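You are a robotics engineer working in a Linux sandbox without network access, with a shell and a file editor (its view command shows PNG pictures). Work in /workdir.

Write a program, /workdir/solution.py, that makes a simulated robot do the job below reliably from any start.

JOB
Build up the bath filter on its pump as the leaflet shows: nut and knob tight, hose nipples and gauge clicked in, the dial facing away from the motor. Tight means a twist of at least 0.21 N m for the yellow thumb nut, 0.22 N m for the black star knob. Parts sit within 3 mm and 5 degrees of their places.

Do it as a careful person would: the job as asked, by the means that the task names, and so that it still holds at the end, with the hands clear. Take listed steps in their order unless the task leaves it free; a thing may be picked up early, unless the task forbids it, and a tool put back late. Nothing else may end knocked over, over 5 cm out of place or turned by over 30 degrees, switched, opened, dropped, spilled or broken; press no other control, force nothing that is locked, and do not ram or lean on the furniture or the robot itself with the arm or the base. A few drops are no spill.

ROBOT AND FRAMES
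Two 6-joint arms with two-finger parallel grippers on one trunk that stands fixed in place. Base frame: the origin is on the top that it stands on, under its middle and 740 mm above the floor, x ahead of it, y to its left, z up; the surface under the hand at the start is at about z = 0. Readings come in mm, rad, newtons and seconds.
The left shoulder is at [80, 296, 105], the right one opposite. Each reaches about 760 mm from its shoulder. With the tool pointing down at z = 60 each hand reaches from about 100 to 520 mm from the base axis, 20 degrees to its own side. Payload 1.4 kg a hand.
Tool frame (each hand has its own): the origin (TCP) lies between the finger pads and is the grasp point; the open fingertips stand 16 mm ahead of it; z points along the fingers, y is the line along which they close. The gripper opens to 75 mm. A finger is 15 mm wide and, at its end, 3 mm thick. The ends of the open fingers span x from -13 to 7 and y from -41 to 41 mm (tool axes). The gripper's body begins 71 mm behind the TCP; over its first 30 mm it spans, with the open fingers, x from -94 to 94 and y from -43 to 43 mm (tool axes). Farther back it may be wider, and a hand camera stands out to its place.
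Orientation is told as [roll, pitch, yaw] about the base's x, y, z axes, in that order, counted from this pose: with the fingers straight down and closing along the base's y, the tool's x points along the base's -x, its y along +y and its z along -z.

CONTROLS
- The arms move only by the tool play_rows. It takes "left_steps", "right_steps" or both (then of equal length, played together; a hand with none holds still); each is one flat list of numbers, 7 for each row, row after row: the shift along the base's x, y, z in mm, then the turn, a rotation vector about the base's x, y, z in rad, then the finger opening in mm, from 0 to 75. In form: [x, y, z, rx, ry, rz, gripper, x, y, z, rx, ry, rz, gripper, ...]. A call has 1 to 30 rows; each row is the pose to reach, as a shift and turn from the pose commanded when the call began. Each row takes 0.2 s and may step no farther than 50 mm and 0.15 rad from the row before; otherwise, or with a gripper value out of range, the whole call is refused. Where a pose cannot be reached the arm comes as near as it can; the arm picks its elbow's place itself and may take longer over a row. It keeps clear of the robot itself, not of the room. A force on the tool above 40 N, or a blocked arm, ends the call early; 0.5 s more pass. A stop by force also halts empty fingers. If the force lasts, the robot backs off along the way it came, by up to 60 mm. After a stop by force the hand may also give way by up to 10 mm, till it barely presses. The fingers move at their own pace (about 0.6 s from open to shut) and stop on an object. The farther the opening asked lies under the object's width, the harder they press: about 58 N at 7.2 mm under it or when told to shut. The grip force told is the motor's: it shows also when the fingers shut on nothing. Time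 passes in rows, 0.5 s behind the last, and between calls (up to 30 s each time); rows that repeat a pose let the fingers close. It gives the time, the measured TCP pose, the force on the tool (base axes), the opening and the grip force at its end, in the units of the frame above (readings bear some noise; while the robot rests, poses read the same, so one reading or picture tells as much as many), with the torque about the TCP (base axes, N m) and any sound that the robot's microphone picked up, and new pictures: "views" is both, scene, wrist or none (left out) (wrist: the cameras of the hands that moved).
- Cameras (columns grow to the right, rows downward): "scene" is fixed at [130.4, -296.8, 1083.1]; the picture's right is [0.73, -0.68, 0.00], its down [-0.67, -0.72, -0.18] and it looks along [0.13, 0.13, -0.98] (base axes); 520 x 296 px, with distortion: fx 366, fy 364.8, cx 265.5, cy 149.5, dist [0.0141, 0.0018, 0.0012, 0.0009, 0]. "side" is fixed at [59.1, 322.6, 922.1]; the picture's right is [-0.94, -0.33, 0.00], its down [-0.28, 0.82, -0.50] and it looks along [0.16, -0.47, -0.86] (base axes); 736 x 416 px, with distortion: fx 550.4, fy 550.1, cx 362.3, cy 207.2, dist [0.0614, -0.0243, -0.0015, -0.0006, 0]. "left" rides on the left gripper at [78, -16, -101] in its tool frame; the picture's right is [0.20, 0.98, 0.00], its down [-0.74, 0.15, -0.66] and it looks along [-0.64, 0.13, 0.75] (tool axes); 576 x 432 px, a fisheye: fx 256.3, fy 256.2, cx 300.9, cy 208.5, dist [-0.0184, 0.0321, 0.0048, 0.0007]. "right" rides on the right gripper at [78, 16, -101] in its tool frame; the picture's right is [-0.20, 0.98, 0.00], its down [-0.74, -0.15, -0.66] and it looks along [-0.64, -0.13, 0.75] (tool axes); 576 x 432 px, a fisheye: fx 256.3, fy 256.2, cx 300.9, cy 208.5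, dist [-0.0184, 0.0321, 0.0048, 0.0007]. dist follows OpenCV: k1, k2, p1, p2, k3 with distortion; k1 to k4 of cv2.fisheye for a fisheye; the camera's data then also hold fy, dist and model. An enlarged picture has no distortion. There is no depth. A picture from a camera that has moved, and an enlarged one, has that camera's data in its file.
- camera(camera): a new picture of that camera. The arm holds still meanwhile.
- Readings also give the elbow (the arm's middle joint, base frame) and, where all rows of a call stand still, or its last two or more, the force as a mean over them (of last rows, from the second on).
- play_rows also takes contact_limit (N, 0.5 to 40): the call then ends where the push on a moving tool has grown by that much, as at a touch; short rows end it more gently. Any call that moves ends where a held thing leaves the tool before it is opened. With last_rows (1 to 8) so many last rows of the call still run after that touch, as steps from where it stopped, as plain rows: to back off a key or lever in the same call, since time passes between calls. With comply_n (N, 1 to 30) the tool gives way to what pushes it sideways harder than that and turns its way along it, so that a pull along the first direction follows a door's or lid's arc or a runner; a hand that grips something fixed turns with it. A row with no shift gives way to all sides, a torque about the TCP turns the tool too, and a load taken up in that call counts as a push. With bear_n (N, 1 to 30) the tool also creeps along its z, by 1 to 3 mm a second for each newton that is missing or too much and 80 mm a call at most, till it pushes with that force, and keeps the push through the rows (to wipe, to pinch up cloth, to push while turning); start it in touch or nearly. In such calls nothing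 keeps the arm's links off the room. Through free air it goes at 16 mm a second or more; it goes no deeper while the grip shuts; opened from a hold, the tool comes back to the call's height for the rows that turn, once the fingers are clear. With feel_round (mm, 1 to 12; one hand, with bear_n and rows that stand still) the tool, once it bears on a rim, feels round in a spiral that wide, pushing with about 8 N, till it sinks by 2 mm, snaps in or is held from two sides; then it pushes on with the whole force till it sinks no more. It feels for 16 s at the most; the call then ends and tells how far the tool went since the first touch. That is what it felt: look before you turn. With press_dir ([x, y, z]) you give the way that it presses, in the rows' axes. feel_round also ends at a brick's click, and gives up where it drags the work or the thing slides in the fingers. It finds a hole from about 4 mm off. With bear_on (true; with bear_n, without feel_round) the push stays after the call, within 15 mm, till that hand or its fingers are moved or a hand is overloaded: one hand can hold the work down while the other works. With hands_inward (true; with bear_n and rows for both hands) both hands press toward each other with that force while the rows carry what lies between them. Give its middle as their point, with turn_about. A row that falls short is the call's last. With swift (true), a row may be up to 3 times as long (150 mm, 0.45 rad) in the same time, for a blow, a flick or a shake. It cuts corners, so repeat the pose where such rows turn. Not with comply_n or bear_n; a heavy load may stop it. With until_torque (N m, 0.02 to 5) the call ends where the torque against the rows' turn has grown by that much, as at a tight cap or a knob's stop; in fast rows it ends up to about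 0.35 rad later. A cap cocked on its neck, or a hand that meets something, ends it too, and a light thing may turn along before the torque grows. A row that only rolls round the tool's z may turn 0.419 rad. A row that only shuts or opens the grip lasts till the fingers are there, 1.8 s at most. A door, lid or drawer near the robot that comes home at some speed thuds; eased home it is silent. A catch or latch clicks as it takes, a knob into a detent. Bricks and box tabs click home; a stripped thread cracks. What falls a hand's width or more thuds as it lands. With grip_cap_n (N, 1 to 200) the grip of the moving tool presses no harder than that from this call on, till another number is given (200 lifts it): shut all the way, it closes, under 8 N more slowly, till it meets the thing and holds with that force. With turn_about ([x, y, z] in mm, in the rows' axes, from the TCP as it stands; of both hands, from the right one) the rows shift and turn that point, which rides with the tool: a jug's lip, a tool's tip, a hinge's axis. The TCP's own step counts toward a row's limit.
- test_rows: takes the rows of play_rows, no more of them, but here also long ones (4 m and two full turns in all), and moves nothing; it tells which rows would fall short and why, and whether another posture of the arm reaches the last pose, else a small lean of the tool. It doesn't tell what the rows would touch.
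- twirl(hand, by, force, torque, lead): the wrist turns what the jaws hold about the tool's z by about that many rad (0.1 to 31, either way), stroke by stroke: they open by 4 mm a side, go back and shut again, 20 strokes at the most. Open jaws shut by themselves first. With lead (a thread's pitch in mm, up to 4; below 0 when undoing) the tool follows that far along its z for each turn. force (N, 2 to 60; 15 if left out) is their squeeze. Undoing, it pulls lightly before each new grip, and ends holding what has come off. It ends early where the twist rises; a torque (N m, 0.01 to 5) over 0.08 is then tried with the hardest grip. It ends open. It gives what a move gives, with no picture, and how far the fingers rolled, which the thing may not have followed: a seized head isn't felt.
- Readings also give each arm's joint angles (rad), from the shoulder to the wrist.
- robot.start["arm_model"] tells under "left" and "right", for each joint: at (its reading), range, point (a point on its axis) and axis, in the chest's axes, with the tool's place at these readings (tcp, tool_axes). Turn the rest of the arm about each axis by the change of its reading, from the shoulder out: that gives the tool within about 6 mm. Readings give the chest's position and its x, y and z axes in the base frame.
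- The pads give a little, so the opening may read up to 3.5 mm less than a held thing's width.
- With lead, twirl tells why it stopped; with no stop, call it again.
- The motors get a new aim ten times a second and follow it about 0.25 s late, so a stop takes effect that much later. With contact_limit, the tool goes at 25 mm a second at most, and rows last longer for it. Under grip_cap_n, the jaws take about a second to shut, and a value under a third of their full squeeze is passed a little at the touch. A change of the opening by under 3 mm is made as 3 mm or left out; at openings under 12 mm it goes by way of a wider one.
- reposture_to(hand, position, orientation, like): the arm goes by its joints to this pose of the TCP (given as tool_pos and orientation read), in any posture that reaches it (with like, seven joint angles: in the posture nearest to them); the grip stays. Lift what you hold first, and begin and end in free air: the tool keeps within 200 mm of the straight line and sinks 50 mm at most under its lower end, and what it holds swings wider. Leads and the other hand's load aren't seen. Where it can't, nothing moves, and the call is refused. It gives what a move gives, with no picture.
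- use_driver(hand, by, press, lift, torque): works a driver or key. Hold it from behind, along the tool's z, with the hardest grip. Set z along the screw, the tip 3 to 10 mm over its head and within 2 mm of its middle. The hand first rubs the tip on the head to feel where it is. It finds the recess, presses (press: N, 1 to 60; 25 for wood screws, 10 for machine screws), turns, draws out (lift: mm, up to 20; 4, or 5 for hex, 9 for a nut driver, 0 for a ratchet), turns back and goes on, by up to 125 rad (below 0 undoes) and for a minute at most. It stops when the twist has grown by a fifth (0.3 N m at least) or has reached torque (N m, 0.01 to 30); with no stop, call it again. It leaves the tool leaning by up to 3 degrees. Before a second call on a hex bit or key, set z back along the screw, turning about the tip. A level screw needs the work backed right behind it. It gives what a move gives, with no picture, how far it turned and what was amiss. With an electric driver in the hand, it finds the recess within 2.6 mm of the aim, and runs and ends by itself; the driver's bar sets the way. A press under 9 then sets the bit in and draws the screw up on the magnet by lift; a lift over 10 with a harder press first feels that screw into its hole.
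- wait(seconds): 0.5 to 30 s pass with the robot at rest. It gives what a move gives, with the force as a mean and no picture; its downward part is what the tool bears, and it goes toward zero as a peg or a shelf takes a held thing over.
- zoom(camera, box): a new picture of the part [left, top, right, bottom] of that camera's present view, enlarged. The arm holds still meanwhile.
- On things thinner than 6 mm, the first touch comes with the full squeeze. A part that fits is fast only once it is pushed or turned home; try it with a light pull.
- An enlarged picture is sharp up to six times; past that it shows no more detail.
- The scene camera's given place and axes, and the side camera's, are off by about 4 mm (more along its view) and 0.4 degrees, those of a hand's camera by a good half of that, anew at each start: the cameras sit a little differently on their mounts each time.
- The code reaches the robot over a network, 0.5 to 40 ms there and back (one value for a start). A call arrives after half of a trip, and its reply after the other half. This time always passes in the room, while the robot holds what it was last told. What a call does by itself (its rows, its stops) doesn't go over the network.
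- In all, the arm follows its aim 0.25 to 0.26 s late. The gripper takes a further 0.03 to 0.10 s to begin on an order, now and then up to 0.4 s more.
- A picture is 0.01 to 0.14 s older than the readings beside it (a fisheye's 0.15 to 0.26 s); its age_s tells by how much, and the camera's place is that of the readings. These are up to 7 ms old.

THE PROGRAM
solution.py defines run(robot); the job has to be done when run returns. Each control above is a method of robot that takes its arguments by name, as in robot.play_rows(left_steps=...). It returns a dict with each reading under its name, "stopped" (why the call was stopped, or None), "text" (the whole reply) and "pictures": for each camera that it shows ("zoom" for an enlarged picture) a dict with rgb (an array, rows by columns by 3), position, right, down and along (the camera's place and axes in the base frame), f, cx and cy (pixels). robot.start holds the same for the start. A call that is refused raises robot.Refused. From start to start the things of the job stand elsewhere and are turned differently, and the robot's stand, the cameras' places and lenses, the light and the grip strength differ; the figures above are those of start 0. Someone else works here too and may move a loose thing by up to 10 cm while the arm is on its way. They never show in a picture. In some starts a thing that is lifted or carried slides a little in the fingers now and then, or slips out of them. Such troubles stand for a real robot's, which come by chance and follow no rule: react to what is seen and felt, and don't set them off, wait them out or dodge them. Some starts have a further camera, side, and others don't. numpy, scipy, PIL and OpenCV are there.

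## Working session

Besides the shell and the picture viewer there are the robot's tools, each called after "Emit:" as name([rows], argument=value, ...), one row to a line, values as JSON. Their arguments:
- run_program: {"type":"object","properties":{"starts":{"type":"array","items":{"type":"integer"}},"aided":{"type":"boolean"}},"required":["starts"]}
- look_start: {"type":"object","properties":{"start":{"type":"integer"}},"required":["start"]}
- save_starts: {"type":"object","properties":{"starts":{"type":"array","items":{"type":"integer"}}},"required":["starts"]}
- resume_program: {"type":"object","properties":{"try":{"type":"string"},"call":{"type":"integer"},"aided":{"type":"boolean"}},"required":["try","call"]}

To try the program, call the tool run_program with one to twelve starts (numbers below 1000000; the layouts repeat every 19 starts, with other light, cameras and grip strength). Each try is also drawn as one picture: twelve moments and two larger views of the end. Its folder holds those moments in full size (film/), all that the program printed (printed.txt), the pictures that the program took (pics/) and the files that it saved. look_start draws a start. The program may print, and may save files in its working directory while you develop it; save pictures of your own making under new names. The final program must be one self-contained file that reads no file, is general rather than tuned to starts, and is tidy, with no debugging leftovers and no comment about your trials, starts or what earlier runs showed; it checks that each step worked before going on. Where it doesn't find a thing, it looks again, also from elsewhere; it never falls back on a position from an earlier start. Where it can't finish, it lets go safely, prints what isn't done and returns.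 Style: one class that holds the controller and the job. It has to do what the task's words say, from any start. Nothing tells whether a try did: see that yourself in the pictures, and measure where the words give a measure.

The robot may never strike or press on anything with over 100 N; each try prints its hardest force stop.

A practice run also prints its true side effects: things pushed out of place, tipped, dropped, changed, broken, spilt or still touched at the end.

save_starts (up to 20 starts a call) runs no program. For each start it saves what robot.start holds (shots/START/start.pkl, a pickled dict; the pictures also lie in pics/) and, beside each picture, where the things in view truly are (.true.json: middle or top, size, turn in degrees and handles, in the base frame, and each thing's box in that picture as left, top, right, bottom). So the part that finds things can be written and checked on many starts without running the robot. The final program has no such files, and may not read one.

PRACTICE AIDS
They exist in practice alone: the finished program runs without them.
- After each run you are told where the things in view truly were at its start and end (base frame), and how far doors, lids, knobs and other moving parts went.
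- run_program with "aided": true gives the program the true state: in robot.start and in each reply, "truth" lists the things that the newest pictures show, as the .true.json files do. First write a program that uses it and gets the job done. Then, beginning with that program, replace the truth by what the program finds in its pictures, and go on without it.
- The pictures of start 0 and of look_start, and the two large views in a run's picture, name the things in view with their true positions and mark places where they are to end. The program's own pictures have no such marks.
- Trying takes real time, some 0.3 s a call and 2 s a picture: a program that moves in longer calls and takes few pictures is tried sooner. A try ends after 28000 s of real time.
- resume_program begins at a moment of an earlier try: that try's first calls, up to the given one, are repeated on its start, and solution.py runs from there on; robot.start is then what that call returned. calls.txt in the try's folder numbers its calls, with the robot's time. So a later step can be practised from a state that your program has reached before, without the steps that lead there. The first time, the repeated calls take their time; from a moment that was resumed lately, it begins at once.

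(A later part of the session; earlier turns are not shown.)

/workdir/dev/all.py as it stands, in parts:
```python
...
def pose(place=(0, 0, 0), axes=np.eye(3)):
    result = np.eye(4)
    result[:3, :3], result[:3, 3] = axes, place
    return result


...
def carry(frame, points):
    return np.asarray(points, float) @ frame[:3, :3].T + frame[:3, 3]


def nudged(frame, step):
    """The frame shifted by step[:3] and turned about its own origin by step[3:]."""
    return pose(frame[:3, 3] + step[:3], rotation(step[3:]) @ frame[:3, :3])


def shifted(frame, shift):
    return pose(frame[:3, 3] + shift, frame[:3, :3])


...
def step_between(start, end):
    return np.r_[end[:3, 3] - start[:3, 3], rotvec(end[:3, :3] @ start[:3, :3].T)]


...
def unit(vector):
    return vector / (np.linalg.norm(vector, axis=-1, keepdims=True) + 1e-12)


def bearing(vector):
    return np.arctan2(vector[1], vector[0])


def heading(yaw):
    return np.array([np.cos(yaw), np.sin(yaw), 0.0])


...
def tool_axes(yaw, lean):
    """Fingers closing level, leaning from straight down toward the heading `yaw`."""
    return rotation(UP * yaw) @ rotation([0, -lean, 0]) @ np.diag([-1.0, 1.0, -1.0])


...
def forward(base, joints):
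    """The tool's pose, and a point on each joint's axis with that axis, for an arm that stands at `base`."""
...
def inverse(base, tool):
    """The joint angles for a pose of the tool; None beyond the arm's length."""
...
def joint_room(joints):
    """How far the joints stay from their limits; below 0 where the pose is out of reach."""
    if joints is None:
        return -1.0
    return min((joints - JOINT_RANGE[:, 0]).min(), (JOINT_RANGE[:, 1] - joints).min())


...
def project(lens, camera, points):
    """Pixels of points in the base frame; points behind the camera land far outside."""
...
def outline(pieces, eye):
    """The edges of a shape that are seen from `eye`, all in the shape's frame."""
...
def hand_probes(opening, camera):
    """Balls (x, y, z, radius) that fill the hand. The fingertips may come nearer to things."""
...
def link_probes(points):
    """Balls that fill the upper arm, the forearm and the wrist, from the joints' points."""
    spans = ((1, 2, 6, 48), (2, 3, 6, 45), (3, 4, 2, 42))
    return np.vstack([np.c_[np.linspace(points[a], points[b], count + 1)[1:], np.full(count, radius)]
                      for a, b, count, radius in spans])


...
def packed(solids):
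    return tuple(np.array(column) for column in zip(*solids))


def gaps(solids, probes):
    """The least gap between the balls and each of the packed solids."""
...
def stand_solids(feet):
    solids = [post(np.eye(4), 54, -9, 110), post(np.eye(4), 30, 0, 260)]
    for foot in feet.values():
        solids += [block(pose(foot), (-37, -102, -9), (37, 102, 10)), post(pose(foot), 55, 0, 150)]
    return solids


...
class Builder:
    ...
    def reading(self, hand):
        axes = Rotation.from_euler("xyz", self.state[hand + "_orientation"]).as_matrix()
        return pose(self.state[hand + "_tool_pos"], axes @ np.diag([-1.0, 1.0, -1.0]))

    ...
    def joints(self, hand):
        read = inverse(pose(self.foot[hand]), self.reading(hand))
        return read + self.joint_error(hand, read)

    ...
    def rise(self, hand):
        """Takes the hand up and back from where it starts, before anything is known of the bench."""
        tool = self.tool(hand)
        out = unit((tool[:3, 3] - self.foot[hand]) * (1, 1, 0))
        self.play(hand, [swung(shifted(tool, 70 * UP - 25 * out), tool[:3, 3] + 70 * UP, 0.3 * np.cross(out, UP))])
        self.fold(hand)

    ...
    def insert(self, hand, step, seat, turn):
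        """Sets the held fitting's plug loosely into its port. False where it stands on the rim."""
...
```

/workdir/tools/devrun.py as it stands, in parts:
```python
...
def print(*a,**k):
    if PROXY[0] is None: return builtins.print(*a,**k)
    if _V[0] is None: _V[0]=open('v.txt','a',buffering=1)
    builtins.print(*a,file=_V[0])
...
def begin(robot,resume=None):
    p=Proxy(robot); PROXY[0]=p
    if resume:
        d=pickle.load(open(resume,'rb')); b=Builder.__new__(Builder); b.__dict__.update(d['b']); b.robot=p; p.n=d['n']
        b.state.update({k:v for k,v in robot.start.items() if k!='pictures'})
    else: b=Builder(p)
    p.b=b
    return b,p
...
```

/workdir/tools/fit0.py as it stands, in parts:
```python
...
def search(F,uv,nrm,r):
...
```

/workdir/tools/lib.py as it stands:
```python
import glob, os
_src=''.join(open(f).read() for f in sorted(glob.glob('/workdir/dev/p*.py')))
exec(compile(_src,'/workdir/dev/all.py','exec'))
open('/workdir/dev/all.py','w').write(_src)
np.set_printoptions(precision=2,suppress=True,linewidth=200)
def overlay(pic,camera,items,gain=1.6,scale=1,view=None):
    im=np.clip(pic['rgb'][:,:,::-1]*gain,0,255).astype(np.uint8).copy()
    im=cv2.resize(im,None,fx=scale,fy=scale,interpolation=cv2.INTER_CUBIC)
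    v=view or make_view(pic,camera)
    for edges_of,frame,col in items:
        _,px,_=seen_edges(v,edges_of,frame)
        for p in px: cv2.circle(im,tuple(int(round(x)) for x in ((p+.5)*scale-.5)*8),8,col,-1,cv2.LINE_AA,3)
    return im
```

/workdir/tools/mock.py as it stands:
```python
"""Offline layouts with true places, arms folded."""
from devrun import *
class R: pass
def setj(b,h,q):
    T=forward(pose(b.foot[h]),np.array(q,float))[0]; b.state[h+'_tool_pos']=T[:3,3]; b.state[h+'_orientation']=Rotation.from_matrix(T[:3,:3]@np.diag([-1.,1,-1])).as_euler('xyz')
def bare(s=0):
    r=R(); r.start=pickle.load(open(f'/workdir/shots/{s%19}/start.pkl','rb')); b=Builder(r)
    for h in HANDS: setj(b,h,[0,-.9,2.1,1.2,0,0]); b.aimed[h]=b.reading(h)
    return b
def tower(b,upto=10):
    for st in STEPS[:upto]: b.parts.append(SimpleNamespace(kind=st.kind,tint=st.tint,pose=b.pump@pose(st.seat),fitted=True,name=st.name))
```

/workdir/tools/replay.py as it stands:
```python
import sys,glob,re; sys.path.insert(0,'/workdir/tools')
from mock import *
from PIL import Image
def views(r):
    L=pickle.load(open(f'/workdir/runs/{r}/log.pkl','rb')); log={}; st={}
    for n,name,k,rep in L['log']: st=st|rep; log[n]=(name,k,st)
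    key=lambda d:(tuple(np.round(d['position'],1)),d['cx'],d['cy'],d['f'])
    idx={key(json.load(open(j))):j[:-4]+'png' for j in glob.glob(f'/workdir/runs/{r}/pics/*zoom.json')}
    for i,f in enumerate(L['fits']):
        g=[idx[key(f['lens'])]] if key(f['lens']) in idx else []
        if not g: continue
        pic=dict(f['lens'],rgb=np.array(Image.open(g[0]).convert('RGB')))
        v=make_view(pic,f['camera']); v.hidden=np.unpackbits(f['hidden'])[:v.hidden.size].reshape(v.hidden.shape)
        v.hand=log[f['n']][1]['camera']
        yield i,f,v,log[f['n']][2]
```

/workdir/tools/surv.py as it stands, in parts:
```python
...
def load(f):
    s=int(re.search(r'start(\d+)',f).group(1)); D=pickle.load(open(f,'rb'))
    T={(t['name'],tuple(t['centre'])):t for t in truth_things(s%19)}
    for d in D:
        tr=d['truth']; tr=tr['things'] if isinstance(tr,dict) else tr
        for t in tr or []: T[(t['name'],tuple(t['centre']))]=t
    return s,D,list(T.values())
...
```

View /workdir/view/m.png

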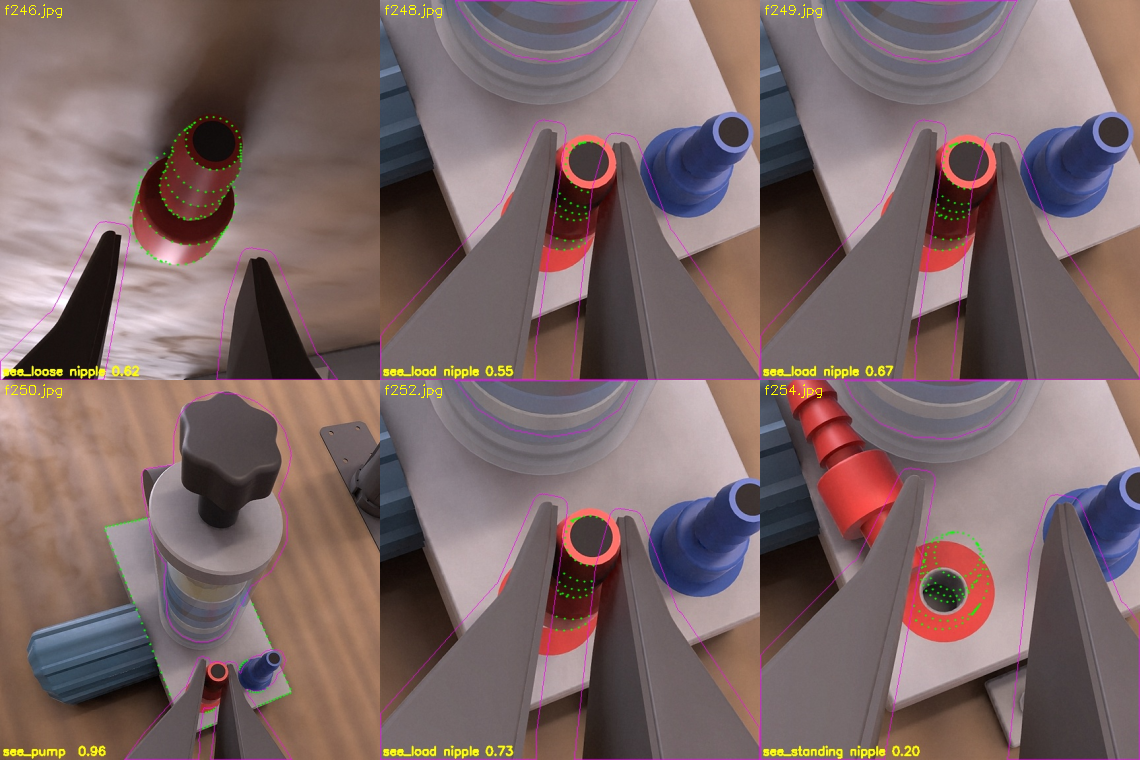

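View /workdir/view/m2.png

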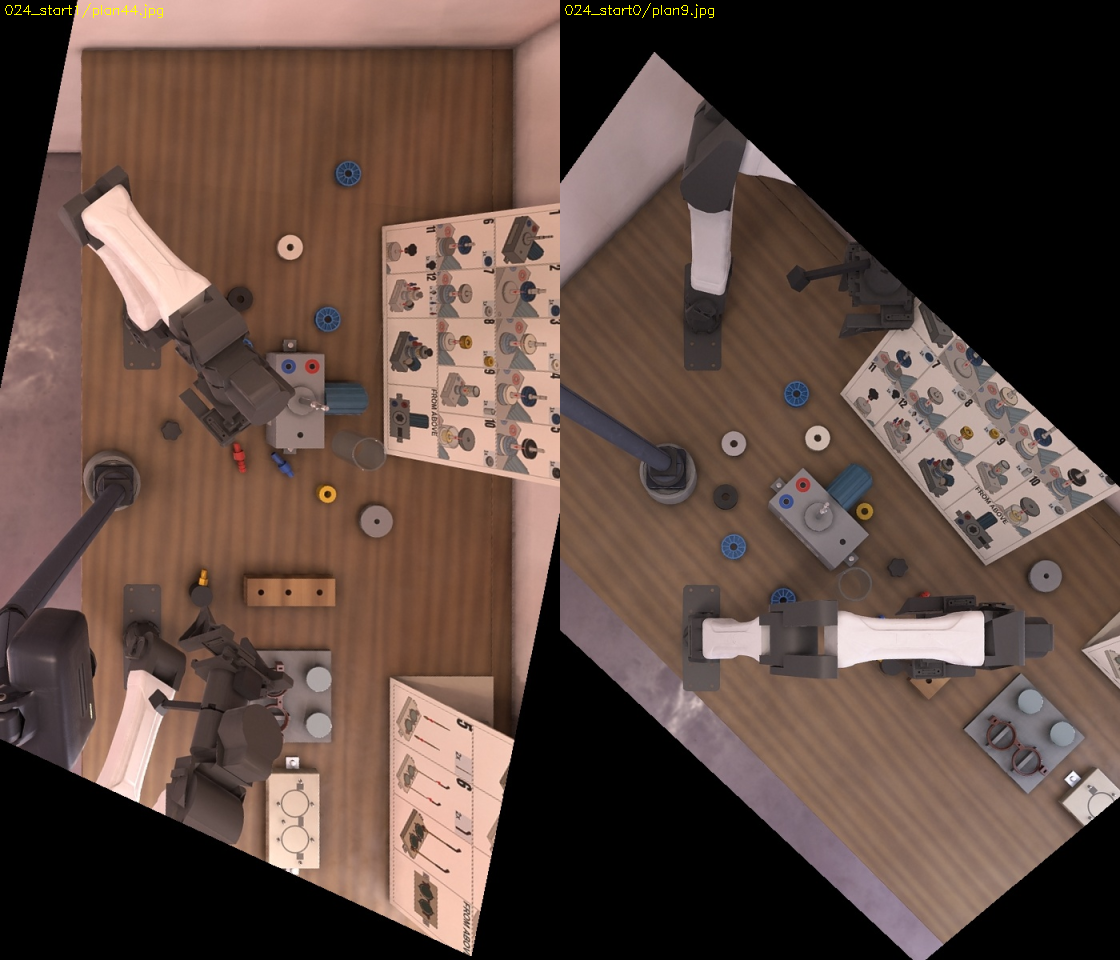

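```bash
cd /workdir/runs; grep "^parts" 024_start1/v.txt | head -6; echo; cat > /tmp/slides.py <<'E'
import glob,re
for f in sorted(glob.glob('/workdir/runs/02[0-4]*/v.txt')):
    L=[l for l in open(f) if 'see_load' in l]
    for a,b in zip(L[::2],L[1::2]):
        g=lambda l:(list(map(float,re.findall(r'-?\d+\.?\d*',l.split('step')[1].split('sup')[0]))),float(l.split('sup')[1].split()[0]))
        (sa,pa),(sb,pb)=g(a),g(b)
        if pb>pa+0.1 or (max(map(abs,sb[:3]))>3 and pb>0.7): print(f.split('/')[-2],b.split()[0],b.split()[1],b.split()[3],sb,pa,pb)
E
python3 /tmp/slides.py | cut -c1-140; grep -h "not held\|thud\|left the tool\|leaves" */v.txt | cut -c1-150| sort | uniq -c | head
```

```text
parts dark gauge 174,-196 1.09 h79 | blue nipple 326,30 1.05 h-50 | light disc 248,145 0.98 | light disc 339,435 0.98 | light lid 498,-73 0.96 | blue disc 448,572 0.96 | yellow nut 406,-23 0.96 | red nipple 245,44 0.87 h105 | dark knob 113,98 0.82 | clear sleeve 448,66 0.65
parts dark gauge 174,-196 1.09 h79 | blue nipple 326,30 1.05 h-50 | light disc 248,145 0.98 | light disc 341,435 0.98 | blue disc 448,572 0.97 | light lid 498,-71 0.97 | yellow nut 406,-23 0.96 | red nipple 245,44 0.88 h105 | dark knob 113,98 0.81 | clear sleeve 448,66 0.65
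parts dark gauge 174,-196 1.09 h79 | blue nipple 326,30 1.04 h-50 | light disc 248,145 0.99 | light disc 341,435 0.98 | blue disc 248,244 0.97 | light lid 498,-73 0.97 | blue disc 409,301 0.97 | blue disc 448,572 0.96 | yellow nut 406,-23 0.96 | red nipple 245,44 0.89 h105 | dark knob 113,98 0.81 | clear sleeve 448,66 0.65
parts dark gauge 174,-196 1.09 h79 | blue nipple 326,30 1.05 h-50 | light disc 248,145 0.99 | light disc 339,435 0.98 | blue disc 248,244 0.97 | light lid 498,-73 0.97 | blue disc 448,572 0.96 | blue disc 409,301 0.96 | yellow nut 406,-23 0.96 | red nipple 245,44 0.90 h105 | dark disc 248,340 0.89 | dark knob 113,98 0.81 | clear sleeve 448,66 0.65
parts dark gauge 170,-201 1.09 h79 | blue nipple 320,27 1.04 h-50 | light disc 242,140 0.98 | light disc 333,432 0.98 | blue disc 242,240 0.97 | light lid 492,-74 0.97 | yellow nut 402,-26 0.97 | red nipple 239,40 0.91 h105 | dark disc 241,336 0.89 | dark knob 107,93 0.81 | blue disc 439,569 0.68 | clear sleeve 443,62 0.67
parts dark gauge 167,-199 1.09 h79 | blue nipple 318,27 1.04 h-50 | light disc 242,140 0.98 | light disc 335,432 0.98 | light lid 491,-76 0.97 | yellow nut 400,-26 0.96 | dark disc 242,336 0.89 | red nipple 238,41 0.87 h105 | dark knob 107,95 0.81 | blue disc 442,569 0.68 | clear sleeve 442,62 0.67

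023_start16 [678] fit208 gauge [-3.54, -0.99, 2.5, -0.18, -0.03, 0.17] 0.89 0.94
023_start16 [683] fit211 gauge [-3.85, -0.95, 2.16, -0.11, -0.14, 0.12] 0.86 0.9
023_start16 [688] fit214 gauge [-3.51, -0.97, 2.62, -0.12, -0.08, 0.13] 0.91 0.94
023_start16 [693] fit217 gauge [-3.47, -0.83, 2.46, -0.12, -0.05, 0.12] 0.89 0.92
024_start1 [283] fit71 disc [6.81, -0.21, -12.11, 0.06, 2.38, -0.04] 0.45 0.6
024_start1 [296] fit80 disc [-0.29, -0.14, -1.14, 0.54, 2.65, -0.41] 0.59 0.89
024_start1 [304] fit86 disc [3.96, -0.17, 7.82, -0.08, 2.2, 0.03] 0.95 0.73
024_start1 [312] fit92 disc [3.82, 0.26, 5.47, -0.38, 3.39, 0.36] 0.99 0.71
024_start1 [316] fit95 disc [3.83, -0.07, 5.24, -0.44, 3.37, 0.34] 0.98 0.72
024_start1 [321] fit98 disc [3.99, 0.04, 4.92, -0.33, 3.58, 0.27] 0.43 0.72
024_start13 [514] fit194 gauge [-3.29, 1.38, 1.67, 0.0, -0.11, -0.24] 0.91 0.87
024_start13 [567] fit217 nipple [-8.18, 0.69, 3.99, -0.19, -4.11, -0.31] 0.71 0.84
024_start13 [618] fit236 nipple [0.71, -0.58, -3.32, -0.33, 0.43, -0.51] 0.89 0.89
024_start13 [664] fit256 nipple [-7.3, 0.46, 3.92, 0.06, -2.78, 0.13] 0.59 0.74
024_start15 [609] fit210 nipple [1.92, 0.92, -3.36, -0.44, -0.31, -0.7] 0.82 0.84
024_start15 [612] fit213 nipple [1.4, 0.67, -3.49, -0.25, -0.61, -0.39] 0.85 0.83
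024_start4 [146] fit45 disc [-4.4, 0.5, 3.03, -0.09, 0.3, 0.04] 0.9 0.91
024_start4 [149] fit48 disc [-4.27, 0.41, 3.28, -0.18, 0.39, 0.1] 0.91 0.96
024_start4 [154] fit51 disc [-1.73, 1.24, -8.38, 0.25, -1.63, -0.18] 0.43 0.56
024_start4 [168] fit60 disc [-6.15, 1.23, -11.33, 0.17, -4.79, -0.06] 0.22 0.39
024_start4 [180] fit69 disc [2.47, -0.05, 7.97, 0.18, 1.81, -0.09] 0.28 0.42
024_start6 [213] fit80 disc [-3.06, 0.59, 1.6, 0.21, -0.12, -0.14] 0.97 0.96
024_start6 [242] fit101 disc [4.62, 2.66, -14.86, 0.3, 4.65, -0.35] 0.41 0.66
024_start6 [259] fit116 disc [2.12, 2.77, -13.76, 0.17, 0.98, -0.22] 0.4 0.57
024_start8 [491] fit170 gauge [-3.78, -0.78, 3.2, 0.08, -0.31, 0.31] 0.9 0.88
024_start8 [583] fit209 nipple [-6.03, 1.35, 6.15, 0.12, -3.47, 0.28] 0.8 0.71
024_start9 [446] fit159 gauge [-4.45, -2.41, 1.98, -0.48, -0.44, -0.35] 0.7 0.78
024_start9 [449] fit162 gauge [-4.27, -2.86, 1.48, 0.24, -0.42, 0.63] 0.6 0.72
024_start9 [452] fit165 gauge [-4.37, -2.75, 1.38, 0.05, -0.38, 0.39] 0.6 0.75
024_start9 [455] fit168 gauge [-3.99, -2.91, 1.73, -0.22, -0.43, 0.27] 0.69 0.72
024_start9 [458] fit171 gauge [-3.87, -3.2, 1.51, 0.03, -0.46, 0.7] 0.67 0.73
024_start9 [461] fit174 gauge [-3.98, -3.05, 1.59, -0.1, -0.42, 0.49] 0.58 0.72
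024_start9 [506] fit185 gauge [-4.69, -1.5, 1.63, -0.11, -0.26, -0.53] 0.75 0.72
024_start9 [510] fit188 gauge [-3.99, -2.05, 1.24, 0.02, -0.26, -0.09] 0.61 0.83
024_start9 [649] fit249 nipple [-5.96, 0.72, 5.54, -0.01, -1.84, -0.0] 0.55 0.67
      1 !! Not done: white disc, second blue grid, carbon disc, third blue grid, steel plate, thumb nut, sleeve, lid, star knob, gauge, blue nipple, red nippl
      1 !! The left arm is not put away: the disc is not held
      2 !! carbon disc: the disc is not held
      6 !! white disc: the disc is not held
```

```bash
cd /workdir/runs; python3 - <<'E'
import pickle,glob,re,numpy as np
for f in sorted(glob.glob('02[1-4]*/log.pkl')):
    k=0
    for n,name,a,rep in pickle.load(open(f,'rb'))['log']:
        for l in rep['text'].split('\n'):
            if 'out of reach' in l and k<2:
                k+=1; h=l.split()[0]; print(f,n,l[:230]); print('     ',rep[h+'_tool_pos'],rep[h+'_orientation'],rep[h+'_joint angles'])
E
```

```text
024_start1/log.pkl 564 left hand out of reach, approached as far as the arm can: row 28 (row 28: the arm would meet the robot's body; short by 7.0 mm and 0.035 rad)
      [-73.5, 71.0, 235.1] [-0.002, -0.559, -2.07] [2.103, -0.286, 0.0, 1.672, 1.197, 1.587, 0.028]
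024_start1/log.pkl 566 left hand out of reach, approached as far as the arm can: row 1 (row 1: the arm would meet the robot's body; short by 19.0 mm and 0.105 rad)
      [-73.5, 71.0, 235.1] [-0.002, -0.559, -2.07] [2.103, -0.286, 0.0, 1.672, 1.197, 1.587, 0.028]
024_start10/log.pkl 50 left hand out of reach, approached as far as the arm can: row 2 (row 2: the arm would meet the robot's body; short by 13.0 mm and 0.0 rad)
      [157.8, 364.0, 42.6] [0.009, -0.26, 1.358] [-0.567, -0.684, 0.0, 2.583, 1.063, 1.761, 0.773]
024_start10/log.pkl 51 left hand out of reach, approached as far as the arm can: row 1 (row 1: the arm would meet the robot's body; short by 13.0 mm and 0.0 rad)
      [157.8, 363.9, 42.6] [0.009, -0.26, 1.358] [-0.567, -0.684, 0.0, 2.583, 1.063, 1.761, 0.773]
024_start4/log.pkl 336 left hand out of reach, approached as far as the arm can: row 7 (row 7: the arm would meet the robot's body; short by 26.0 mm and 0.087 rad)
      [-56.0, 33.8, 330.9] [0.012, -0.677, -2.101] [1.953, -0.091, 0.0, 1.117, 1.442, 1.491, -0.115]
024_start4/log.pkl 337 left hand out of reach, approached as far as the arm can: row 1 (row 1: the arm would meet the robot's body; short by 33.0 mm and 0.122 rad)
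      [-55.9, 33.8, 330.9] [0.012, -0.677, -2.101] [1.953, -0.091, 0.0, 1.117, 1.442, 1.491, -0.115]
```

```bash
cd /workdir/runs; grep -l "not held" */v.txt; for r in $(grep -l "not held" */v.txt); do echo == $r; grep -B7 -m1 "not held" $r | cut -c1-150; done; python3 - <<'E'
import json,glob
for f in sorted(glob.glob('/workdir/shots/[0-3]/pics/*scene.true.json')):
    for t in json.load(open(f))['things']:
        if t['name'] in('pressure gauge','red hose nipple'): print(t)
E
grep -h "heard" 02*/v.txt | cut -d']' -f2 | sort | uniq -c
```

```text
022_start11/v.txt
024_start10/v.txt
== 022_start11/v.txt
!! carbon disc: the disc is not where it was
pump [ 280.04 -203.66] 0 leaflet True
parts blue nipple 303,-455 1.06 h-15 | light disc 323,-16 0.98 | blue disc 223,102 0.98 | yellow nut 177,-66 0.97 | dark gauge 472,-420 0.97 h-45 | re
  [200] t=223 recover -> None
PLAN carbon disc [319.04  56.51] right lean 23 cost 4.0  (0.3s)
   [202] fit46 see_loose disc step [-5.83 -1.53 -0.29] [-0.02  0.04  5.11] sup 0.35 n 220 sur 0.9
   [206] fit47 see_loose disc step [-1.33 -0.16 -0.34] [-0.03  0.04  4.76] sup 0.45 n 219 sur 0.9
!! carbon disc: the disc is not held
== 024_start10/v.txt
   [50] TEXT left hand out of reach, approached as far as the arm can: row 2 (row 2: the arm would meet the robot's body; short by 13.0 mm and 0.0 rad
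   [51] TEXT left hand out of reach, approached as far as the arm can: row 1 (row 1: the arm would meet the robot's body; short by 13.0 mm and 0.0 rad
   [52] TEXT left hand out of reach, approached as far as the arm can: row 1 (row 1: the arm would meet the robot's body; short by 13.0 mm and 0.0 rad
   [53] fit15 see_loose disc step [ 0.23 -0.61 -0.03] [-0.01  0.06  3.2 ] sup 0.85 n 226 sur 0.5
   [54] TEXT left hand out of reach, approached as far as the arm can: row 1 (row 1: the arm would meet the robot's body; short by 12.0 mm and 0.0 rad
   [55] TEXT left hand out of reach, approached as far as the arm can: row 1 (row 1: the arm would meet the robot's body; short by 12.0 mm and 0.0 rad
   [56] TEXT left hand out of reach, approached as far as the arm can: row 1 (row 1: the arm would meet the robot's body; short by 12.0 mm and 0.0 rad
!! white disc: the disc is not held
{'name': 'red hose nipple', 'centre': [460.0, -231.0, 9.0], 'size': [19.0, 19.0, 54.0], 'yaw': 123.0, 'tilt': 91, 'foot_top_z': [-2.0, 20.0]}
{'name': 'pressure gauge', 'centre': [402.0, -340.0, 10.0], 'size': [40.0, 20.0, 66.0], 'yaw': 56.0, 'tilt': 90, 'foot_top_z': [0.0, 20.0], 'box': [339, 156, 355, 170]}
{'name': 'red hose nipple', 'centre': [238.0, 39.0, 9.0], 'size': [19.0, 19.0, 54.0], 'yaw': -161.0, 'tilt': 91, 'foot_top_z': [-2.0, 20.0], 'box': [311, 145, 326, 154]}
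{'name': 'pressure gauge', 'centre': [168.0, -201.0, 10.0], 'size': [40.0, 20.0, 66.0], 'yaw': -9.0, 'tilt': 90, 'foot_top_z': [0.0, 20.0], 'box': [383, 149, 404, 162]}
{'name': 'red hose nipple', 'centre': [49.0, -515.0, 9.0], 'size': [19.0, 19.0, 54.0], 'yaw': -162.0, 'tilt': 91, 'foot_top_z': [-2.0, 20.0], 'box': [283, 225, 296, 233]}
{'name': 'pressure gauge', 'centre': [240.0, -628.0, 10.0], 'size': [40.0, 20.0, 66.0], 'yaw': -176.0, 'tilt': 90, 'foot_top_z': [0.0, 20.0], 'box': [331, 206, 347, 218]}
{'name': 'red hose nipple', 'centre': [364.0, 133.0, 9.0], 'size': [19.0, 19.0, 54.0], 'yaw': -48.0, 'tilt': 91, 'foot_top_z': [-1.0, 19.0], 'box': [274, 111, 288, 123]}
{'name': 'pressure gauge', 'centre': [91.0, 135.0, 10.0], 'size': [40.0, 20.0, 66.0], 'yaw': -93.0, 'tilt': 90, 'foot_top_z': [0.0, 20.0], 'box': [274, 191, 288, 215]}
     12  TEXT heard: snap
```

```bash
cd /workdir; cp solution.py tools/solution_dev.py; cat > solution.py <<'E'
import sys; sys.path.insert(0,'/workdir/tools')
from devrun import *
def run(robot):
    b,p=begin(robot)
    for h in HANDS: b.rise(h)
    seed=int(abs(robot.start['left_tool_pos'][0]*10+robot.start['right_tool_pos'][2]*1000))
    rng=np.random.default_rng(seed); out=[]; t0=time.time()
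    while len(out)<170 and time.time()-t0<420:
        h=HANDS[rng.integers(2)]; mode=rng.random()
        if mode<0.6:
            a=rng.uniform(-2.2,2.2); r=rng.uniform(70,210); c=b.foot[h]+r*heading(a); z=rng.uniform(15,60); yaw=a+rng.uniform(-2,2)
        else:
            a=rng.uniform(-2,2); r=rng.uniform(30,190); c=r*heading(a); z=rng.choice([18,18,60,150,260]); yaw=bearing(c-b.foot[h])+rng.uniform(-2,2)
        T=pose(c+UP*z,tool_axes(yaw,rng.uniform(-30,45)*DEG))
        out_dir=unit((c-b.foot[h])*(1,1,0)) if mode<0.6 else unit(unit(c*(1,1,0))+unit((b.foot[h]-c)*(1,1,0)))
        S=shifted(T,out_dir*110+UP*30)
        js=[inverse(b.base[h],nudged(S,step_between(S,T)*s)) for s in (0,.33,.66,1)]
        if min(joint_room(j) for j in js)<0.05: continue
        now=b.joints(h); mid=forward(b.base[h],(now+js[0])/2)[0]
        op=float(rng.choice([30,58,75]))
        rows=np.array([np.r_[step_between(b.reading(h),x),op] for x in (shifted(mid,UP*20),S,T)])
        try: r=robot.test_rows(**{h+'_steps':rows.ravel().tolist()})
        except robot.Refused as e: out.append((h,S,T,op,'REFUSED '+str(e))); continue
        out.append((h,S,T,op,r['text']))
    pickle.dump(dict(out=out,foot=b.foot,mount=b.mount),open('body.pkl','wb'))
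    for o in out[:3]: builtins.print(o[4][:300])
E
cat > /tmp/g.py <<'E'
import sys; sys.path.insert(0,'/workdir/tools')
from replay import *
ims=[]
for r,ks in (('024_start9',(197,205,178)),):
    for i,f,v,st in views(r):
        if i in ks:
            im=overlay(v.lens,v.camera,[(lambda e:outline(SHAPES['gauge'],e),f['pose'],(0,255,0))],gain=1.8,view=v)
            c=project(v.lens,v.camera,carry(f['pose'],UP*38))[0].astype(int); c=np.clip(c,150,np.array(im.shape[1::-1])-150)
            ims.append(cv2.resize(im[c[1]-150:c[1]+150,c[0]-150:c[0]+150],None,fx=1.7,fy=1.7,interpolation=cv2.INTER_CUBIC))
cv2.imwrite('/workdir/view/m.png',np.hstack(ims))
E
python3 /tmp/g.py
```

```text
(no output)
```

Emit:
run_program(starts=[1,3,4,6,8,9])

```text
start 1: the program ran to its end; ended at 13 s after 174 calls; force stops 0; side effects: none; picture: runs/025_start1/film.png
truly, at the start (base frame, mm): blue filter grid middle [439.0, 563.0, 4.0], turned -37.0 degrees; white filter disc middle [332.0, 427.0, 4.0], turned -105.0 degrees; blue filter grid middle [241.0, 237.0, 4.0], turned 12.0 degrees; black carbon disc middle [240.0, 331.0, 4.0], turned 163.0 degrees; blue filter grid middle [402.0, 294.0, 4.0], turned -72.0 degrees; steel press plate middle [242.0, 138.0, 4.0], turned -64.0 degrees; clear filter sleeve middle [440.0, 60.0, 40.0], turned 108.0 degrees; grey filter lid middle [489.0, -78.0, 7.0], turned -159.0 degrees; yellow thumb nut middle [399.0, -28.0, 7.0], turned -34.0 degrees; black star knob middle [109.0, 91.0, 15.0], turned 21.0 degrees; red hose nipple middle [238.0, 39.0, 9.0], turned -161.0 degrees; blue hose nipple middle [318.0, 25.0, 9.0], turned -140.0 degrees; pressure gauge middle [168.0, -201.0, 10.0], turned -9.0 degrees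; green lens middle [378.0, -363.0, 23.0], turned -90.0 degrees; fittings holder middle [328.0, -205.0, 12.0], turned -90.0 degrees; lens board middle [333.0, -405.0, 11.0], turned -90.0 degrees
truly, at the end (base frame, mm): blue filter grid middle [439.0, 563.0, 4.0], turned -37.0 degrees; white filter disc middle [332.0, 427.0, 4.0], turned -105.0 degrees; blue filter grid middle [241.0, 237.0, 4.0], turned 12.0 degrees; black carbon disc middle [240.0, 331.0, 4.0], turned 163.0 degrees; blue filter grid middle [402.0, 294.0, 4.0], turned -72.0 degrees; steel press plate middle [242.0, 138.0, 4.0], turned -64.0 degrees; clear filter sleeve middle [440.0, 60.0, 40.0], turned 108.0 degrees; grey filter lid middle [489.0, -78.0, 7.0], turned -159.0 degrees; yellow thumb nut middle [399.0, -28.0, 7.0], turned -34.0 degrees; black star knob middle [109.0, 91.0, 15.0], turned 21.0 degrees; red hose nipple middle [238.0, 39.0, 9.0], turned -161.0 degrees; blue hose nipple middle [318.0, 25.0, 9.0], turned -140.0 degrees; pressure gauge middle [168.0, -201.0, 10.0], turned -9.0 degrees; spectacle frame middle [297.0, -405.0, 24.0], turned -90.0 degrees; fittings holder middle [328.0, -205.0, 12.0], turned -90.0 degrees; green lens middle [378.0, -363.0, 23.0], turned -90.0 degrees
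left hand would fall short: row 3 (row 3: the arm would meet the robot's body; short by 36.0 mm and 0.0 rad; no clear posture reaches the last pose from here; it does with the tool turned by [0.454, 0.262, -0.035] rad about the base axes)
left hand would fall short: row 3 (row 3: the arm would meet the robot's body; short by 63.0 mm and 0.0 rad; no clear posture reaches the last pose from here; it does with the tool turned by [0.017, 0.471, 0.244] rad about the base axes)
every row is in reach

start 3: the program ran to its end; ended at 10 s after 174 calls; force stops 0; side effects: none; picture: runs/025_start3/film.png
truly, at the start (base frame, mm): blue filter grid middle [149.0, 512.0, 4.0], turned 116.0 degrees; white filter disc middle [219.0, 598.0, 4.0], turned -10.0 degrees; blue filter grid middle [309.0, 415.0, 4.0], turned -38.0 degrees; black carbon disc middle [211.0, 304.0, 4.0], turned 105.0 degrees; blue filter grid middle [396.0, 356.0, 4.0], turned -14.0 degrees; steel press plate middle [125.0, 418.0, 4.0], turned -35.0 degrees; clear filter sleeve middle [209.0, 189.0, 40.0], turned 115.0 degrees; grey filter lid middle [373.0, 3.0, 7.0], turned 121.0 degrees; yellow thumb nut middle [366.0, 268.0, 7.0], turned -26.0 degrees; black star knob middle [246.0, 38.0, 15.0], turned -92.0 degrees; red hose nipple middle [364.0, 133.0, 9.0], turned -48.0 degrees; blue hose nipple middle [186.0, 58.0, 9.0], turned 135.0 degrees; pressure gauge middle [91.0, 135.0, 10.0], turned -93.0 degrees; green lens middle [328.0, -313.0, 23.0], turned -90.0 degrees; green lens middle [328.0, -397.0, 23.0], turned -90.0 degrees; filter leaflet middle [559.0, 220.0, 133.0], turned -91.0 degrees
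truly, at the end (base frame, mm): blue filter grid middle [149.0, 512.0, 4.0], turned 116.0 degrees; white filter disc middle [219.0, 598.0, 4.0], turned -10.0 degrees; blue filter grid middle [309.0, 415.0, 4.0], turned -38.0 degrees; black carbon disc middle [211.0, 304.0, 4.0], turned 105.0 degrees; blue filter grid middle [396.0, 356.0, 4.0], turned -14.0 degrees; steel press plate middle [125.0, 418.0, 4.0], turned -35.0 degrees; clear filter sleeve middle [209.0, 189.0, 40.0], turned 115.0 degrees; grey filter lid middle [373.0, 3.0, 7.0], turned 121.0 degrees; yellow thumb nut middle [366.0, 268.0, 7.0], turned -26.0 degrees; black star knob middle [246.0, 38.0, 15.0], turned -92.0 degrees; red hose nipple middle [364.0, 133.0, 9.0], turned -48.0 degrees; blue hose nipple middle [186.0, 58.0, 9.0], turned 135.0 degrees; pressure gauge middle [91.0, 135.0, 10.0], turned -93.0 degrees; spectacle frame middle [247.0, -355.0, 24.0], turned -90.0 degrees; green lens middle [328.0, -313.0, 23.0], turned -90.0 degrees; lens board middle [283.0, -355.0, 11.0], turned -90.0 degrees
right hand would fall short: row 3 (row 3: the arm would meet the robot's body; short by 51.0 mm and 0.0 rad; no clear posture reaches the last pose from here)
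every row is in reach
every row is in reach

start 4: the program ran to its end; ended at 16 s after 174 calls; force stops 0; side effects: none; picture: runs/025_start4/film.png
truly, at the start (base frame, mm): blue filter grid middle [67.0, 73.0, 4.0], turned 169.0 degrees; white filter disc middle [184.0, -60.0, 4.0], turned -63.0 degrees; blue filter grid middle [127.0, 152.0, 4.0], turned -123.0 degrees; black carbon disc middle [189.0, 68.0, 4.0], turned 135.0 degrees; blue filter grid middle [303.0, -122.0, 4.0], turned 48.0 degrees; steel press plate middle [377.0, 69.0, 4.0], turned -2.0 degrees; clear filter sleeve middle [309.0, -303.0, 40.0], turned -148.0 degrees; grey filter lid middle [155.0, -194.0, 7.0], turned -67.0 degrees; yellow thumb nut middle [289.0, -414.0, 7.0], turned -117.0 degrees; black star knob middle [88.0, -90.0, 15.0], turned -36.0 degrees; red hose nipple middle [0.0, -504.0, 9.0], turned 178.0 degrees; blue hose nipple middle [173.0, -288.0, 9.0], turned 174.0 degrees; pressure gauge middle [354.0, -548.0, 10.0], turned 0.0 degrees; filter leaflet middle [515.0, -256.0, 133.0], turned -91.0 degrees; fittings holder middle [228.0, -555.0, 12.0], turned -90.0 degrees; green lens middle [278.0, -713.0, 23.0], turned -90.0 degrees
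truly, at the end (base frame, mm): blue filter grid middle [67.0, 73.0, 4.0], turned 169.0 degrees; white filter disc middle [184.0, -60.0, 4.0], turned -63.0 degrees; blue filter grid middle [127.0, 152.0, 4.0], turned -123.0 degrees; black carbon disc middle [189.0, 68.0, 4.0], turned 135.0 degrees; blue filter grid middle [303.0, -122.0, 4.0], turned 48.0 degrees; steel press plate middle [377.0, 69.0, 4.0], turned -2.0 degrees; clear filter sleeve middle [309.0, -303.0, 40.0], turned -148.0 degrees; grey filter lid middle [155.0, -194.0, 7.0], turned -67.0 degrees; yellow thumb nut middle [289.0, -414.0, 7.0], turned -117.0 degrees; black star knob middle [88.0, -90.0, 15.0], turned -36.0 degrees; red hose nipple middle [0.0, -504.0, 9.0], turned 178.0 degrees; blue hose nipple middle [173.0, -288.0, 9.0], turned 174.0 degrees; pressure gauge middle [354.0, -548.0, 10.0], turned 0.0 degrees; fittings holder middle [228.0, -555.0, 12.0], turned -90.0 degrees; filter leaflet middle [515.0, -256.0, 133.0], turned -91.0 degrees
left hand would fall short: row 3 (row 3: the arm would meet the robot's body; short by 65.0 mm and 0.0 rad; no clear posture reaches the last pose from here)
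left hand would fall short: row 2, 3 (row 2: the arm would meet the robot's body; short by 116.0 mm and 0.716 rad; no clear posture reaches the last pose from here; it does with the tool turned by [0.244, 0.087, 0.035] rad about the base axes)
every row is in reach

start 6: the program ran to its end; ended at 13 s after 174 calls; force stops 0; side effects: none; picture: runs/025_start6/film.png
truly, at the start (base frame, mm): blue filter grid middle [373.0, 142.0, 4.0], turned -111.0 degrees; white filter disc middle [205.0, 157.0, 4.0], turned 179.0 degrees; blue filter grid middle [290.0, 88.0, 4.0], turned 126.0 degrees; black carbon disc middle [331.0, -44.0, 4.0], turned -154.0 degrees; blue filter grid middle [252.0, -175.0, 4.0], turned -42.0 degrees; steel press plate middle [171.0, 19.0, 4.0], turned 152.0 degrees; clear filter sleeve middle [440.0, -103.0, 40.0], turned -147.0 degrees; grey filter lid middle [163.0, -344.0, 7.0], turned 162.0 degrees; yellow thumb nut middle [474.0, -266.0, 7.0], turned 169.0 degrees; black star knob middle [312.0, -369.0, 15.0], turned -77.0 degrees; red hose nipple middle [362.0, -412.0, 9.0], turned -161.0 degrees; blue hose nipple middle [206.0, -246.0, 9.0], turned -9.0 degrees; pressure gauge middle [233.0, -617.0, 10.0], turned 83.0 degrees; filter leaflet middle [630.0, -227.0, 133.0], turned -91.0 degrees; fittings holder middle [328.0, -555.0, 12.0], turned -90.0 degrees; green lens middle [378.0, -713.0, 23.0], turned -90.0 degrees
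truly, at the end (base frame, mm): blue filter grid middle [373.0, 142.0, 4.0], turned -111.0 degrees; white filter disc middle [205.0, 157.0, 4.0], turned 179.0 degrees; blue filter grid middle [290.0, 88.0, 4.0], turned 126.0 degrees; black carbon disc middle [331.0, -44.0, 4.0], turned -154.0 degrees; blue filter grid middle [252.0, -175.0, 4.0], turned -42.0 degrees; steel press plate middle [171.0, 19.0, 4.0], turned 152.0 degrees; clear filter sleeve middle [440.0, -103.0, 40.0], turned -147.0 degrees; grey filter lid middle [163.0, -344.0, 7.0], turned 162.0 degrees; yellow thumb nut middle [474.0, -266.0, 7.0], turned 169.0 degrees; black star knob middle [312.0, -369.0, 15.0], turned -77.0 degrees; red hose nipple middle [362.0, -412.0, 9.0], turned -161.0 degrees; blue hose nipple middle [206.0, -246.0, 9.0], turned -9.0 degrees; pressure gauge middle [233.0, -617.0, 10.0], turned 83.0 degrees; fittings holder middle [328.0, -555.0, 12.0], turned -90.0 degrees; filter leaflet middle [630.0, -227.0, 133.0], turned -91.0 degrees
every row is in reach
right hand would fall short: row 3 (row 3: the arm would meet the robot's body; short by 14.0 mm and 0.0 rad; no clear posture reaches the last pose from here; it does with the tool turned by [0.192, 0.157, -0.087] rad about the base axes)
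right hand would fall short: row 3 (row 3: the arm would meet the robot's body; short by 24.0 mm and 0.0 rad; no clear posture reaches the last pose from here)

start 8: the program ran to its end; ended at 14 s after 174 calls; force stops 0; side effects: none; picture: runs/025_start8/film.png
truly, at the start (base frame, mm): blue filter grid middle [177.0, 359.0, 4.0], turned 140.0 degrees; white filter disc middle [283.0, 537.0, 4.0], turned 78.0 degrees; blue filter grid middle [229.0, 280.0, 4.0], turned -8.0 degrees; black carbon disc middle [250.0, 80.0, 4.0], turned -111.0 degrees; blue filter grid middle [301.0, 440.0, 4.0], turned -125.0 degrees; steel press plate middle [299.0, 354.0, 4.0], turned -37.0 degrees; clear filter sleeve middle [407.0, 67.0, 40.0], turned -98.0 degrees; grey filter lid middle [318.0, -85.0, 7.0], turned -68.0 degrees; yellow thumb nut middle [245.0, 170.0, 7.0], turned 65.0 degrees; black star knob middle [147.0, -89.0, 15.0], turned -14.0 degrees; red hose nipple middle [401.0, -275.0, 9.0], turned 63.0 degrees; blue hose nipple middle [169.0, 20.0, 9.0], turned -109.0 degrees; pressure gauge middle [211.0, -271.0, 10.0], turned 79.0 degrees; green lens middle [378.0, -363.0, 23.0], turned -90.0 degrees; fittings holder middle [328.0, -205.0, 12.0], turned -90.0 degrees; lens board middle [333.0, -405.0, 11.0], turned -90.0 degrees
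truly, at the end (base frame, mm): blue filter grid middle [177.0, 359.0, 4.0], turned 140.0 degrees; white filter disc middle [283.0, 537.0, 4.0], turned 78.0 degrees; blue filter grid middle [229.0, 280.0, 4.0], turned -8.0 degrees; black carbon disc middle [250.0, 80.0, 4.0], turned -111.0 degrees; blue filter grid middle [301.0, 440.0, 4.0], turned -125.0 degrees; steel press plate middle [299.0, 354.0, 4.0], turned -37.0 degrees; clear filter sleeve middle [407.0, 67.0, 40.0], turned -98.0 degrees; grey filter lid middle [318.0, -85.0, 7.0], turned -68.0 degrees; yellow thumb nut middle [245.0, 170.0, 7.0], turned 65.0 degrees; black star knob middle [147.0, -89.0, 15.0], turned -14.0 degrees; red hose nipple middle [401.0, -275.0, 9.0], turned 63.0 degrees; blue hose nipple middle [169.0, 20.0, 9.0], turned -109.0 degrees; pressure gauge middle [211.0, -271.0, 10.0], turned 79.0 degrees; spectacle frame middle [297.0, -405.0, 24.0], turned -90.0 degrees; fittings holder middle [328.0, -205.0, 12.0], turned -90.0 degrees; green lens middle [378.0, -363.0, 23.0], turned -90.0 degrees
left hand would fall short: row 3 (row 3: the arm would meet the robot's body; short by 27.0 mm and 0.0 rad; no clear posture reaches the last pose from here)
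right hand would fall short: row 3 (row 3: the arm would meet the robot's body; short by 24.0 mm and 0.0 rad; no clear posture reaches the last pose from here; it does with the tool turned by [0.14, 0.506, 0.035] rad about the base axes)
right hand would fall short: row 3 (row 3: the arm would meet the robot's body; short by 60.0 mm and 0.0 rad; no clear posture reaches the last pose from here)

start 9: the program ran to its end; ended at 13 s after 174 calls; force stops 0; side effects: none; picture: runs/025_start9/film.png
truly, at the start (base frame, mm): blue filter grid middle [172.0, 104.0, 4.0], turned 178.0 degrees; white filter disc middle [229.0, -40.0, 4.0], turned 97.0 degrees; blue filter grid middle [258.0, -157.0, 4.0], turned -98.0 degrees; black carbon disc middle [284.0, 58.0, 4.0], turned 176.0 degrees; blue filter grid middle [491.0, 45.0, 4.0], turned 35.0 degrees; steel press plate middle [156.0, -148.0, 4.0], turned 0.0 degrees; clear filter sleeve middle [416.0, -282.0, 40.0], turned 85.0 degrees; grey filter lid middle [282.0, -363.0, 7.0], turned -85.0 degrees; yellow thumb nut middle [476.0, -148.0, 7.0], turned -67.0 degrees; black star knob middle [198.0, -356.0, 15.0], turned 110.0 degrees; red hose nipple middle [370.0, -427.0, 9.0], turned 87.0 degrees; blue hose nipple middle [86.0, -536.0, 9.0], turned -180.0 degrees; pressure gauge middle [235.0, -482.0, 10.0], turned -94.0 degrees; filter leaflet middle [616.0, -252.0, 133.0], turned -91.0 degrees; fittings holder middle [328.0, -555.0, 12.0], turned -90.0 degrees; green lens middle [378.0, -713.0, 23.0], turned -90.0 degrees
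truly, at the end (base frame, mm): blue filter grid middle [172.0, 104.0, 4.0], turned 178.0 degrees; white filter disc middle [229.0, -40.0, 4.0], turned 97.0 degrees; blue filter grid middle [258.0, -157.0, 4.0], turned -98.0 degrees; black carbon disc middle [284.0, 58.0, 4.0], turned 176.0 degrees; blue filter grid middle [491.0, 45.0, 4.0], turned 35.0 degrees; steel press plate middle [156.0, -148.0, 4.0], turned 0.0 degrees; clear filter sleeve middle [416.0, -282.0, 40.0], turned 85.0 degrees; grey filter lid middle [282.0, -363.0, 7.0], turned -85.0 degrees; yellow thumb nut middle [476.0, -148.0, 7.0], turned -67.0 degrees; black star knob middle [198.0, -356.0, 15.0], turned 110.0 degrees; red hose nipple middle [370.0, -427.0, 9.0], turned 87.0 degrees; blue hose nipple middle [86.0, -536.0, 9.0], turned -180.0 degrees; pressure gauge middle [235.0, -482.0, 10.0], turned -94.0 degrees; fittings holder middle [328.0, -555.0, 12.0], turned -90.0 degrees; filter leaflet middle [616.0, -252.0, 133.0], turned -91.0 degrees
left hand would fall short: row 3 (row 3: the arm would meet the robot's body; short by 22.0 mm and 0.0 rad; no clear posture reaches the last pose from here)
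every row is in reach
left hand would fall short: row 3 (row 3: the arm would meet the robot's body; short by 11.0 mm and 0.0 rad; no clear posture reaches the last pose from here; it does with the tool turned by [-0.087, 0.244, 0.052] rad about the base axes)
```

View /workdir/view/m.png

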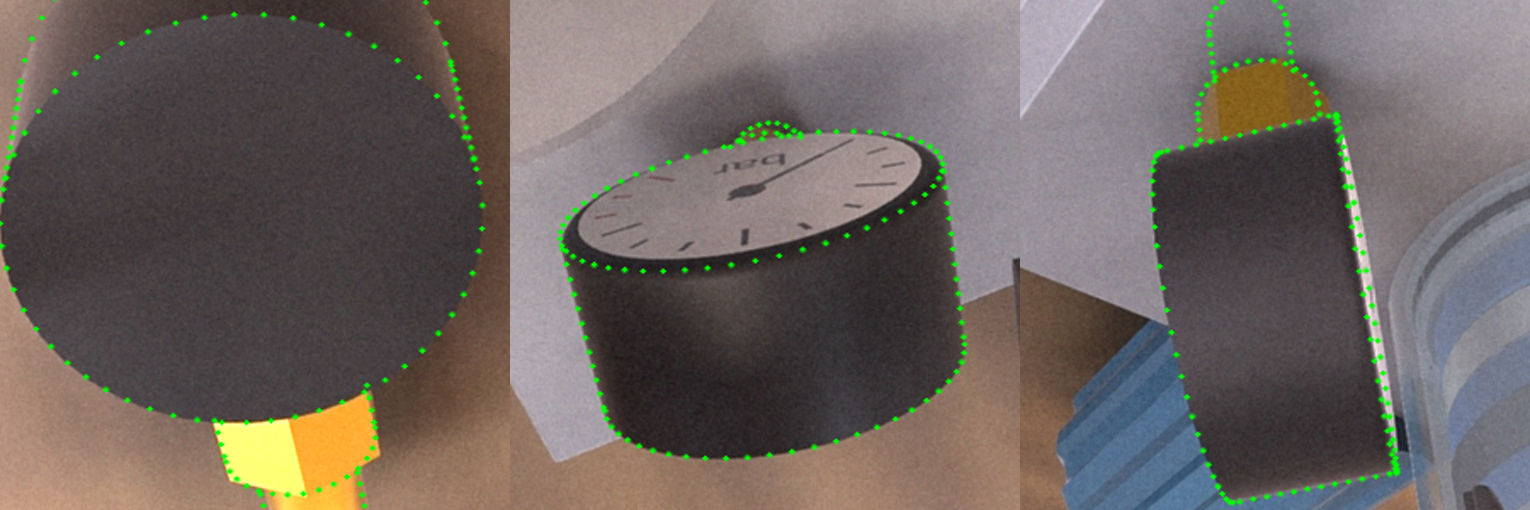

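```bash
cd /workdir; cp tools/solution_dev.py solution.py; cat > /tmp/body.py <<'E'
import sys,pickle,glob,re; sys.path.insert(0,'/workdir/tools')
from lib import *
D=[]
for f in glob.glob('/workdir/runs/025_*/body.pkl'):
    d=pickle.load(open(f,'rb'))
    for h,S,T,op,t in d['out']:
        if t.startswith('every'): D.append((h,T,op,'free',0)); continue
        m=re.search(r'fall short: row 3 \(row 3: the arm would meet the robot.s body; short by ([\d.]+) mm and ([\d.]+)',t)
        if m and float(m[2])<0.01:
            s=float(m[1]); D.append((h,shifted(T,unit(S[:3,3]-T[:3,3])*s),op,'edge',s))
foot,mount=d['foot'],d['mount']
pickle.dump((D,foot,mount),open('/workdir/tools/body.pkl','wb'))
print(len(D),sum(x[3]=='edge' for x in D))
def feats(h,T,op):
    j=inverse(pose(foot[h]),T); tool,points,_=forward(pose(foot[h]),j)
    pr=hand_probes(op,mount[h][:3,3]); balls=np.c_[carry(T,pr[:,:3]),pr[:,3]]; links=link_probes(points)
    g=gaps(packed(stand_solids(foot)),np.vstack([balls,links[3:]]))
    own=(np.linalg.norm(balls[:,None,:3]-links[:4,:3],axis=2)-balls[:,3:]-links[:4,3]).min()
    return g,own,balls,j
for near in ('foot','trunk'):
  for kind in ('edge','free'):
    R=[]
    for h,T,op,k,s in D:
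        if k!=kind or (np.hypot(*(T[:2,3]-foot[h][:2]))<np.hypot(*T[:2,3]))!=(near=='foot'): continue
        g,own,balls,j=feats(h,T,op); R.append(min(g.min(),own))
    print(near,kind,len(R),np.percentile(R,[0,2,10,25,50,75,90,98,100]))
E
python3 /tmp/body.py
```

```text
804 422
foot edge 303 [-15.84 -10.46  -5.07   2.58  15.16  27.29  35.9   46.64  50.84]
foot free 285 [-12.69  -4.6   13.31  25.73  40.7   62.26  73.66  82.53  82.92]
trunk edge 119 [-35.61 -26.26 -21.39 -16.9   -7.84   1.87   8.21  33.4   39.23]
trunk free 97 [-34.43 -22.22 -16.31   0.    19.22  39.48  55.38  74.04  75.37]
```

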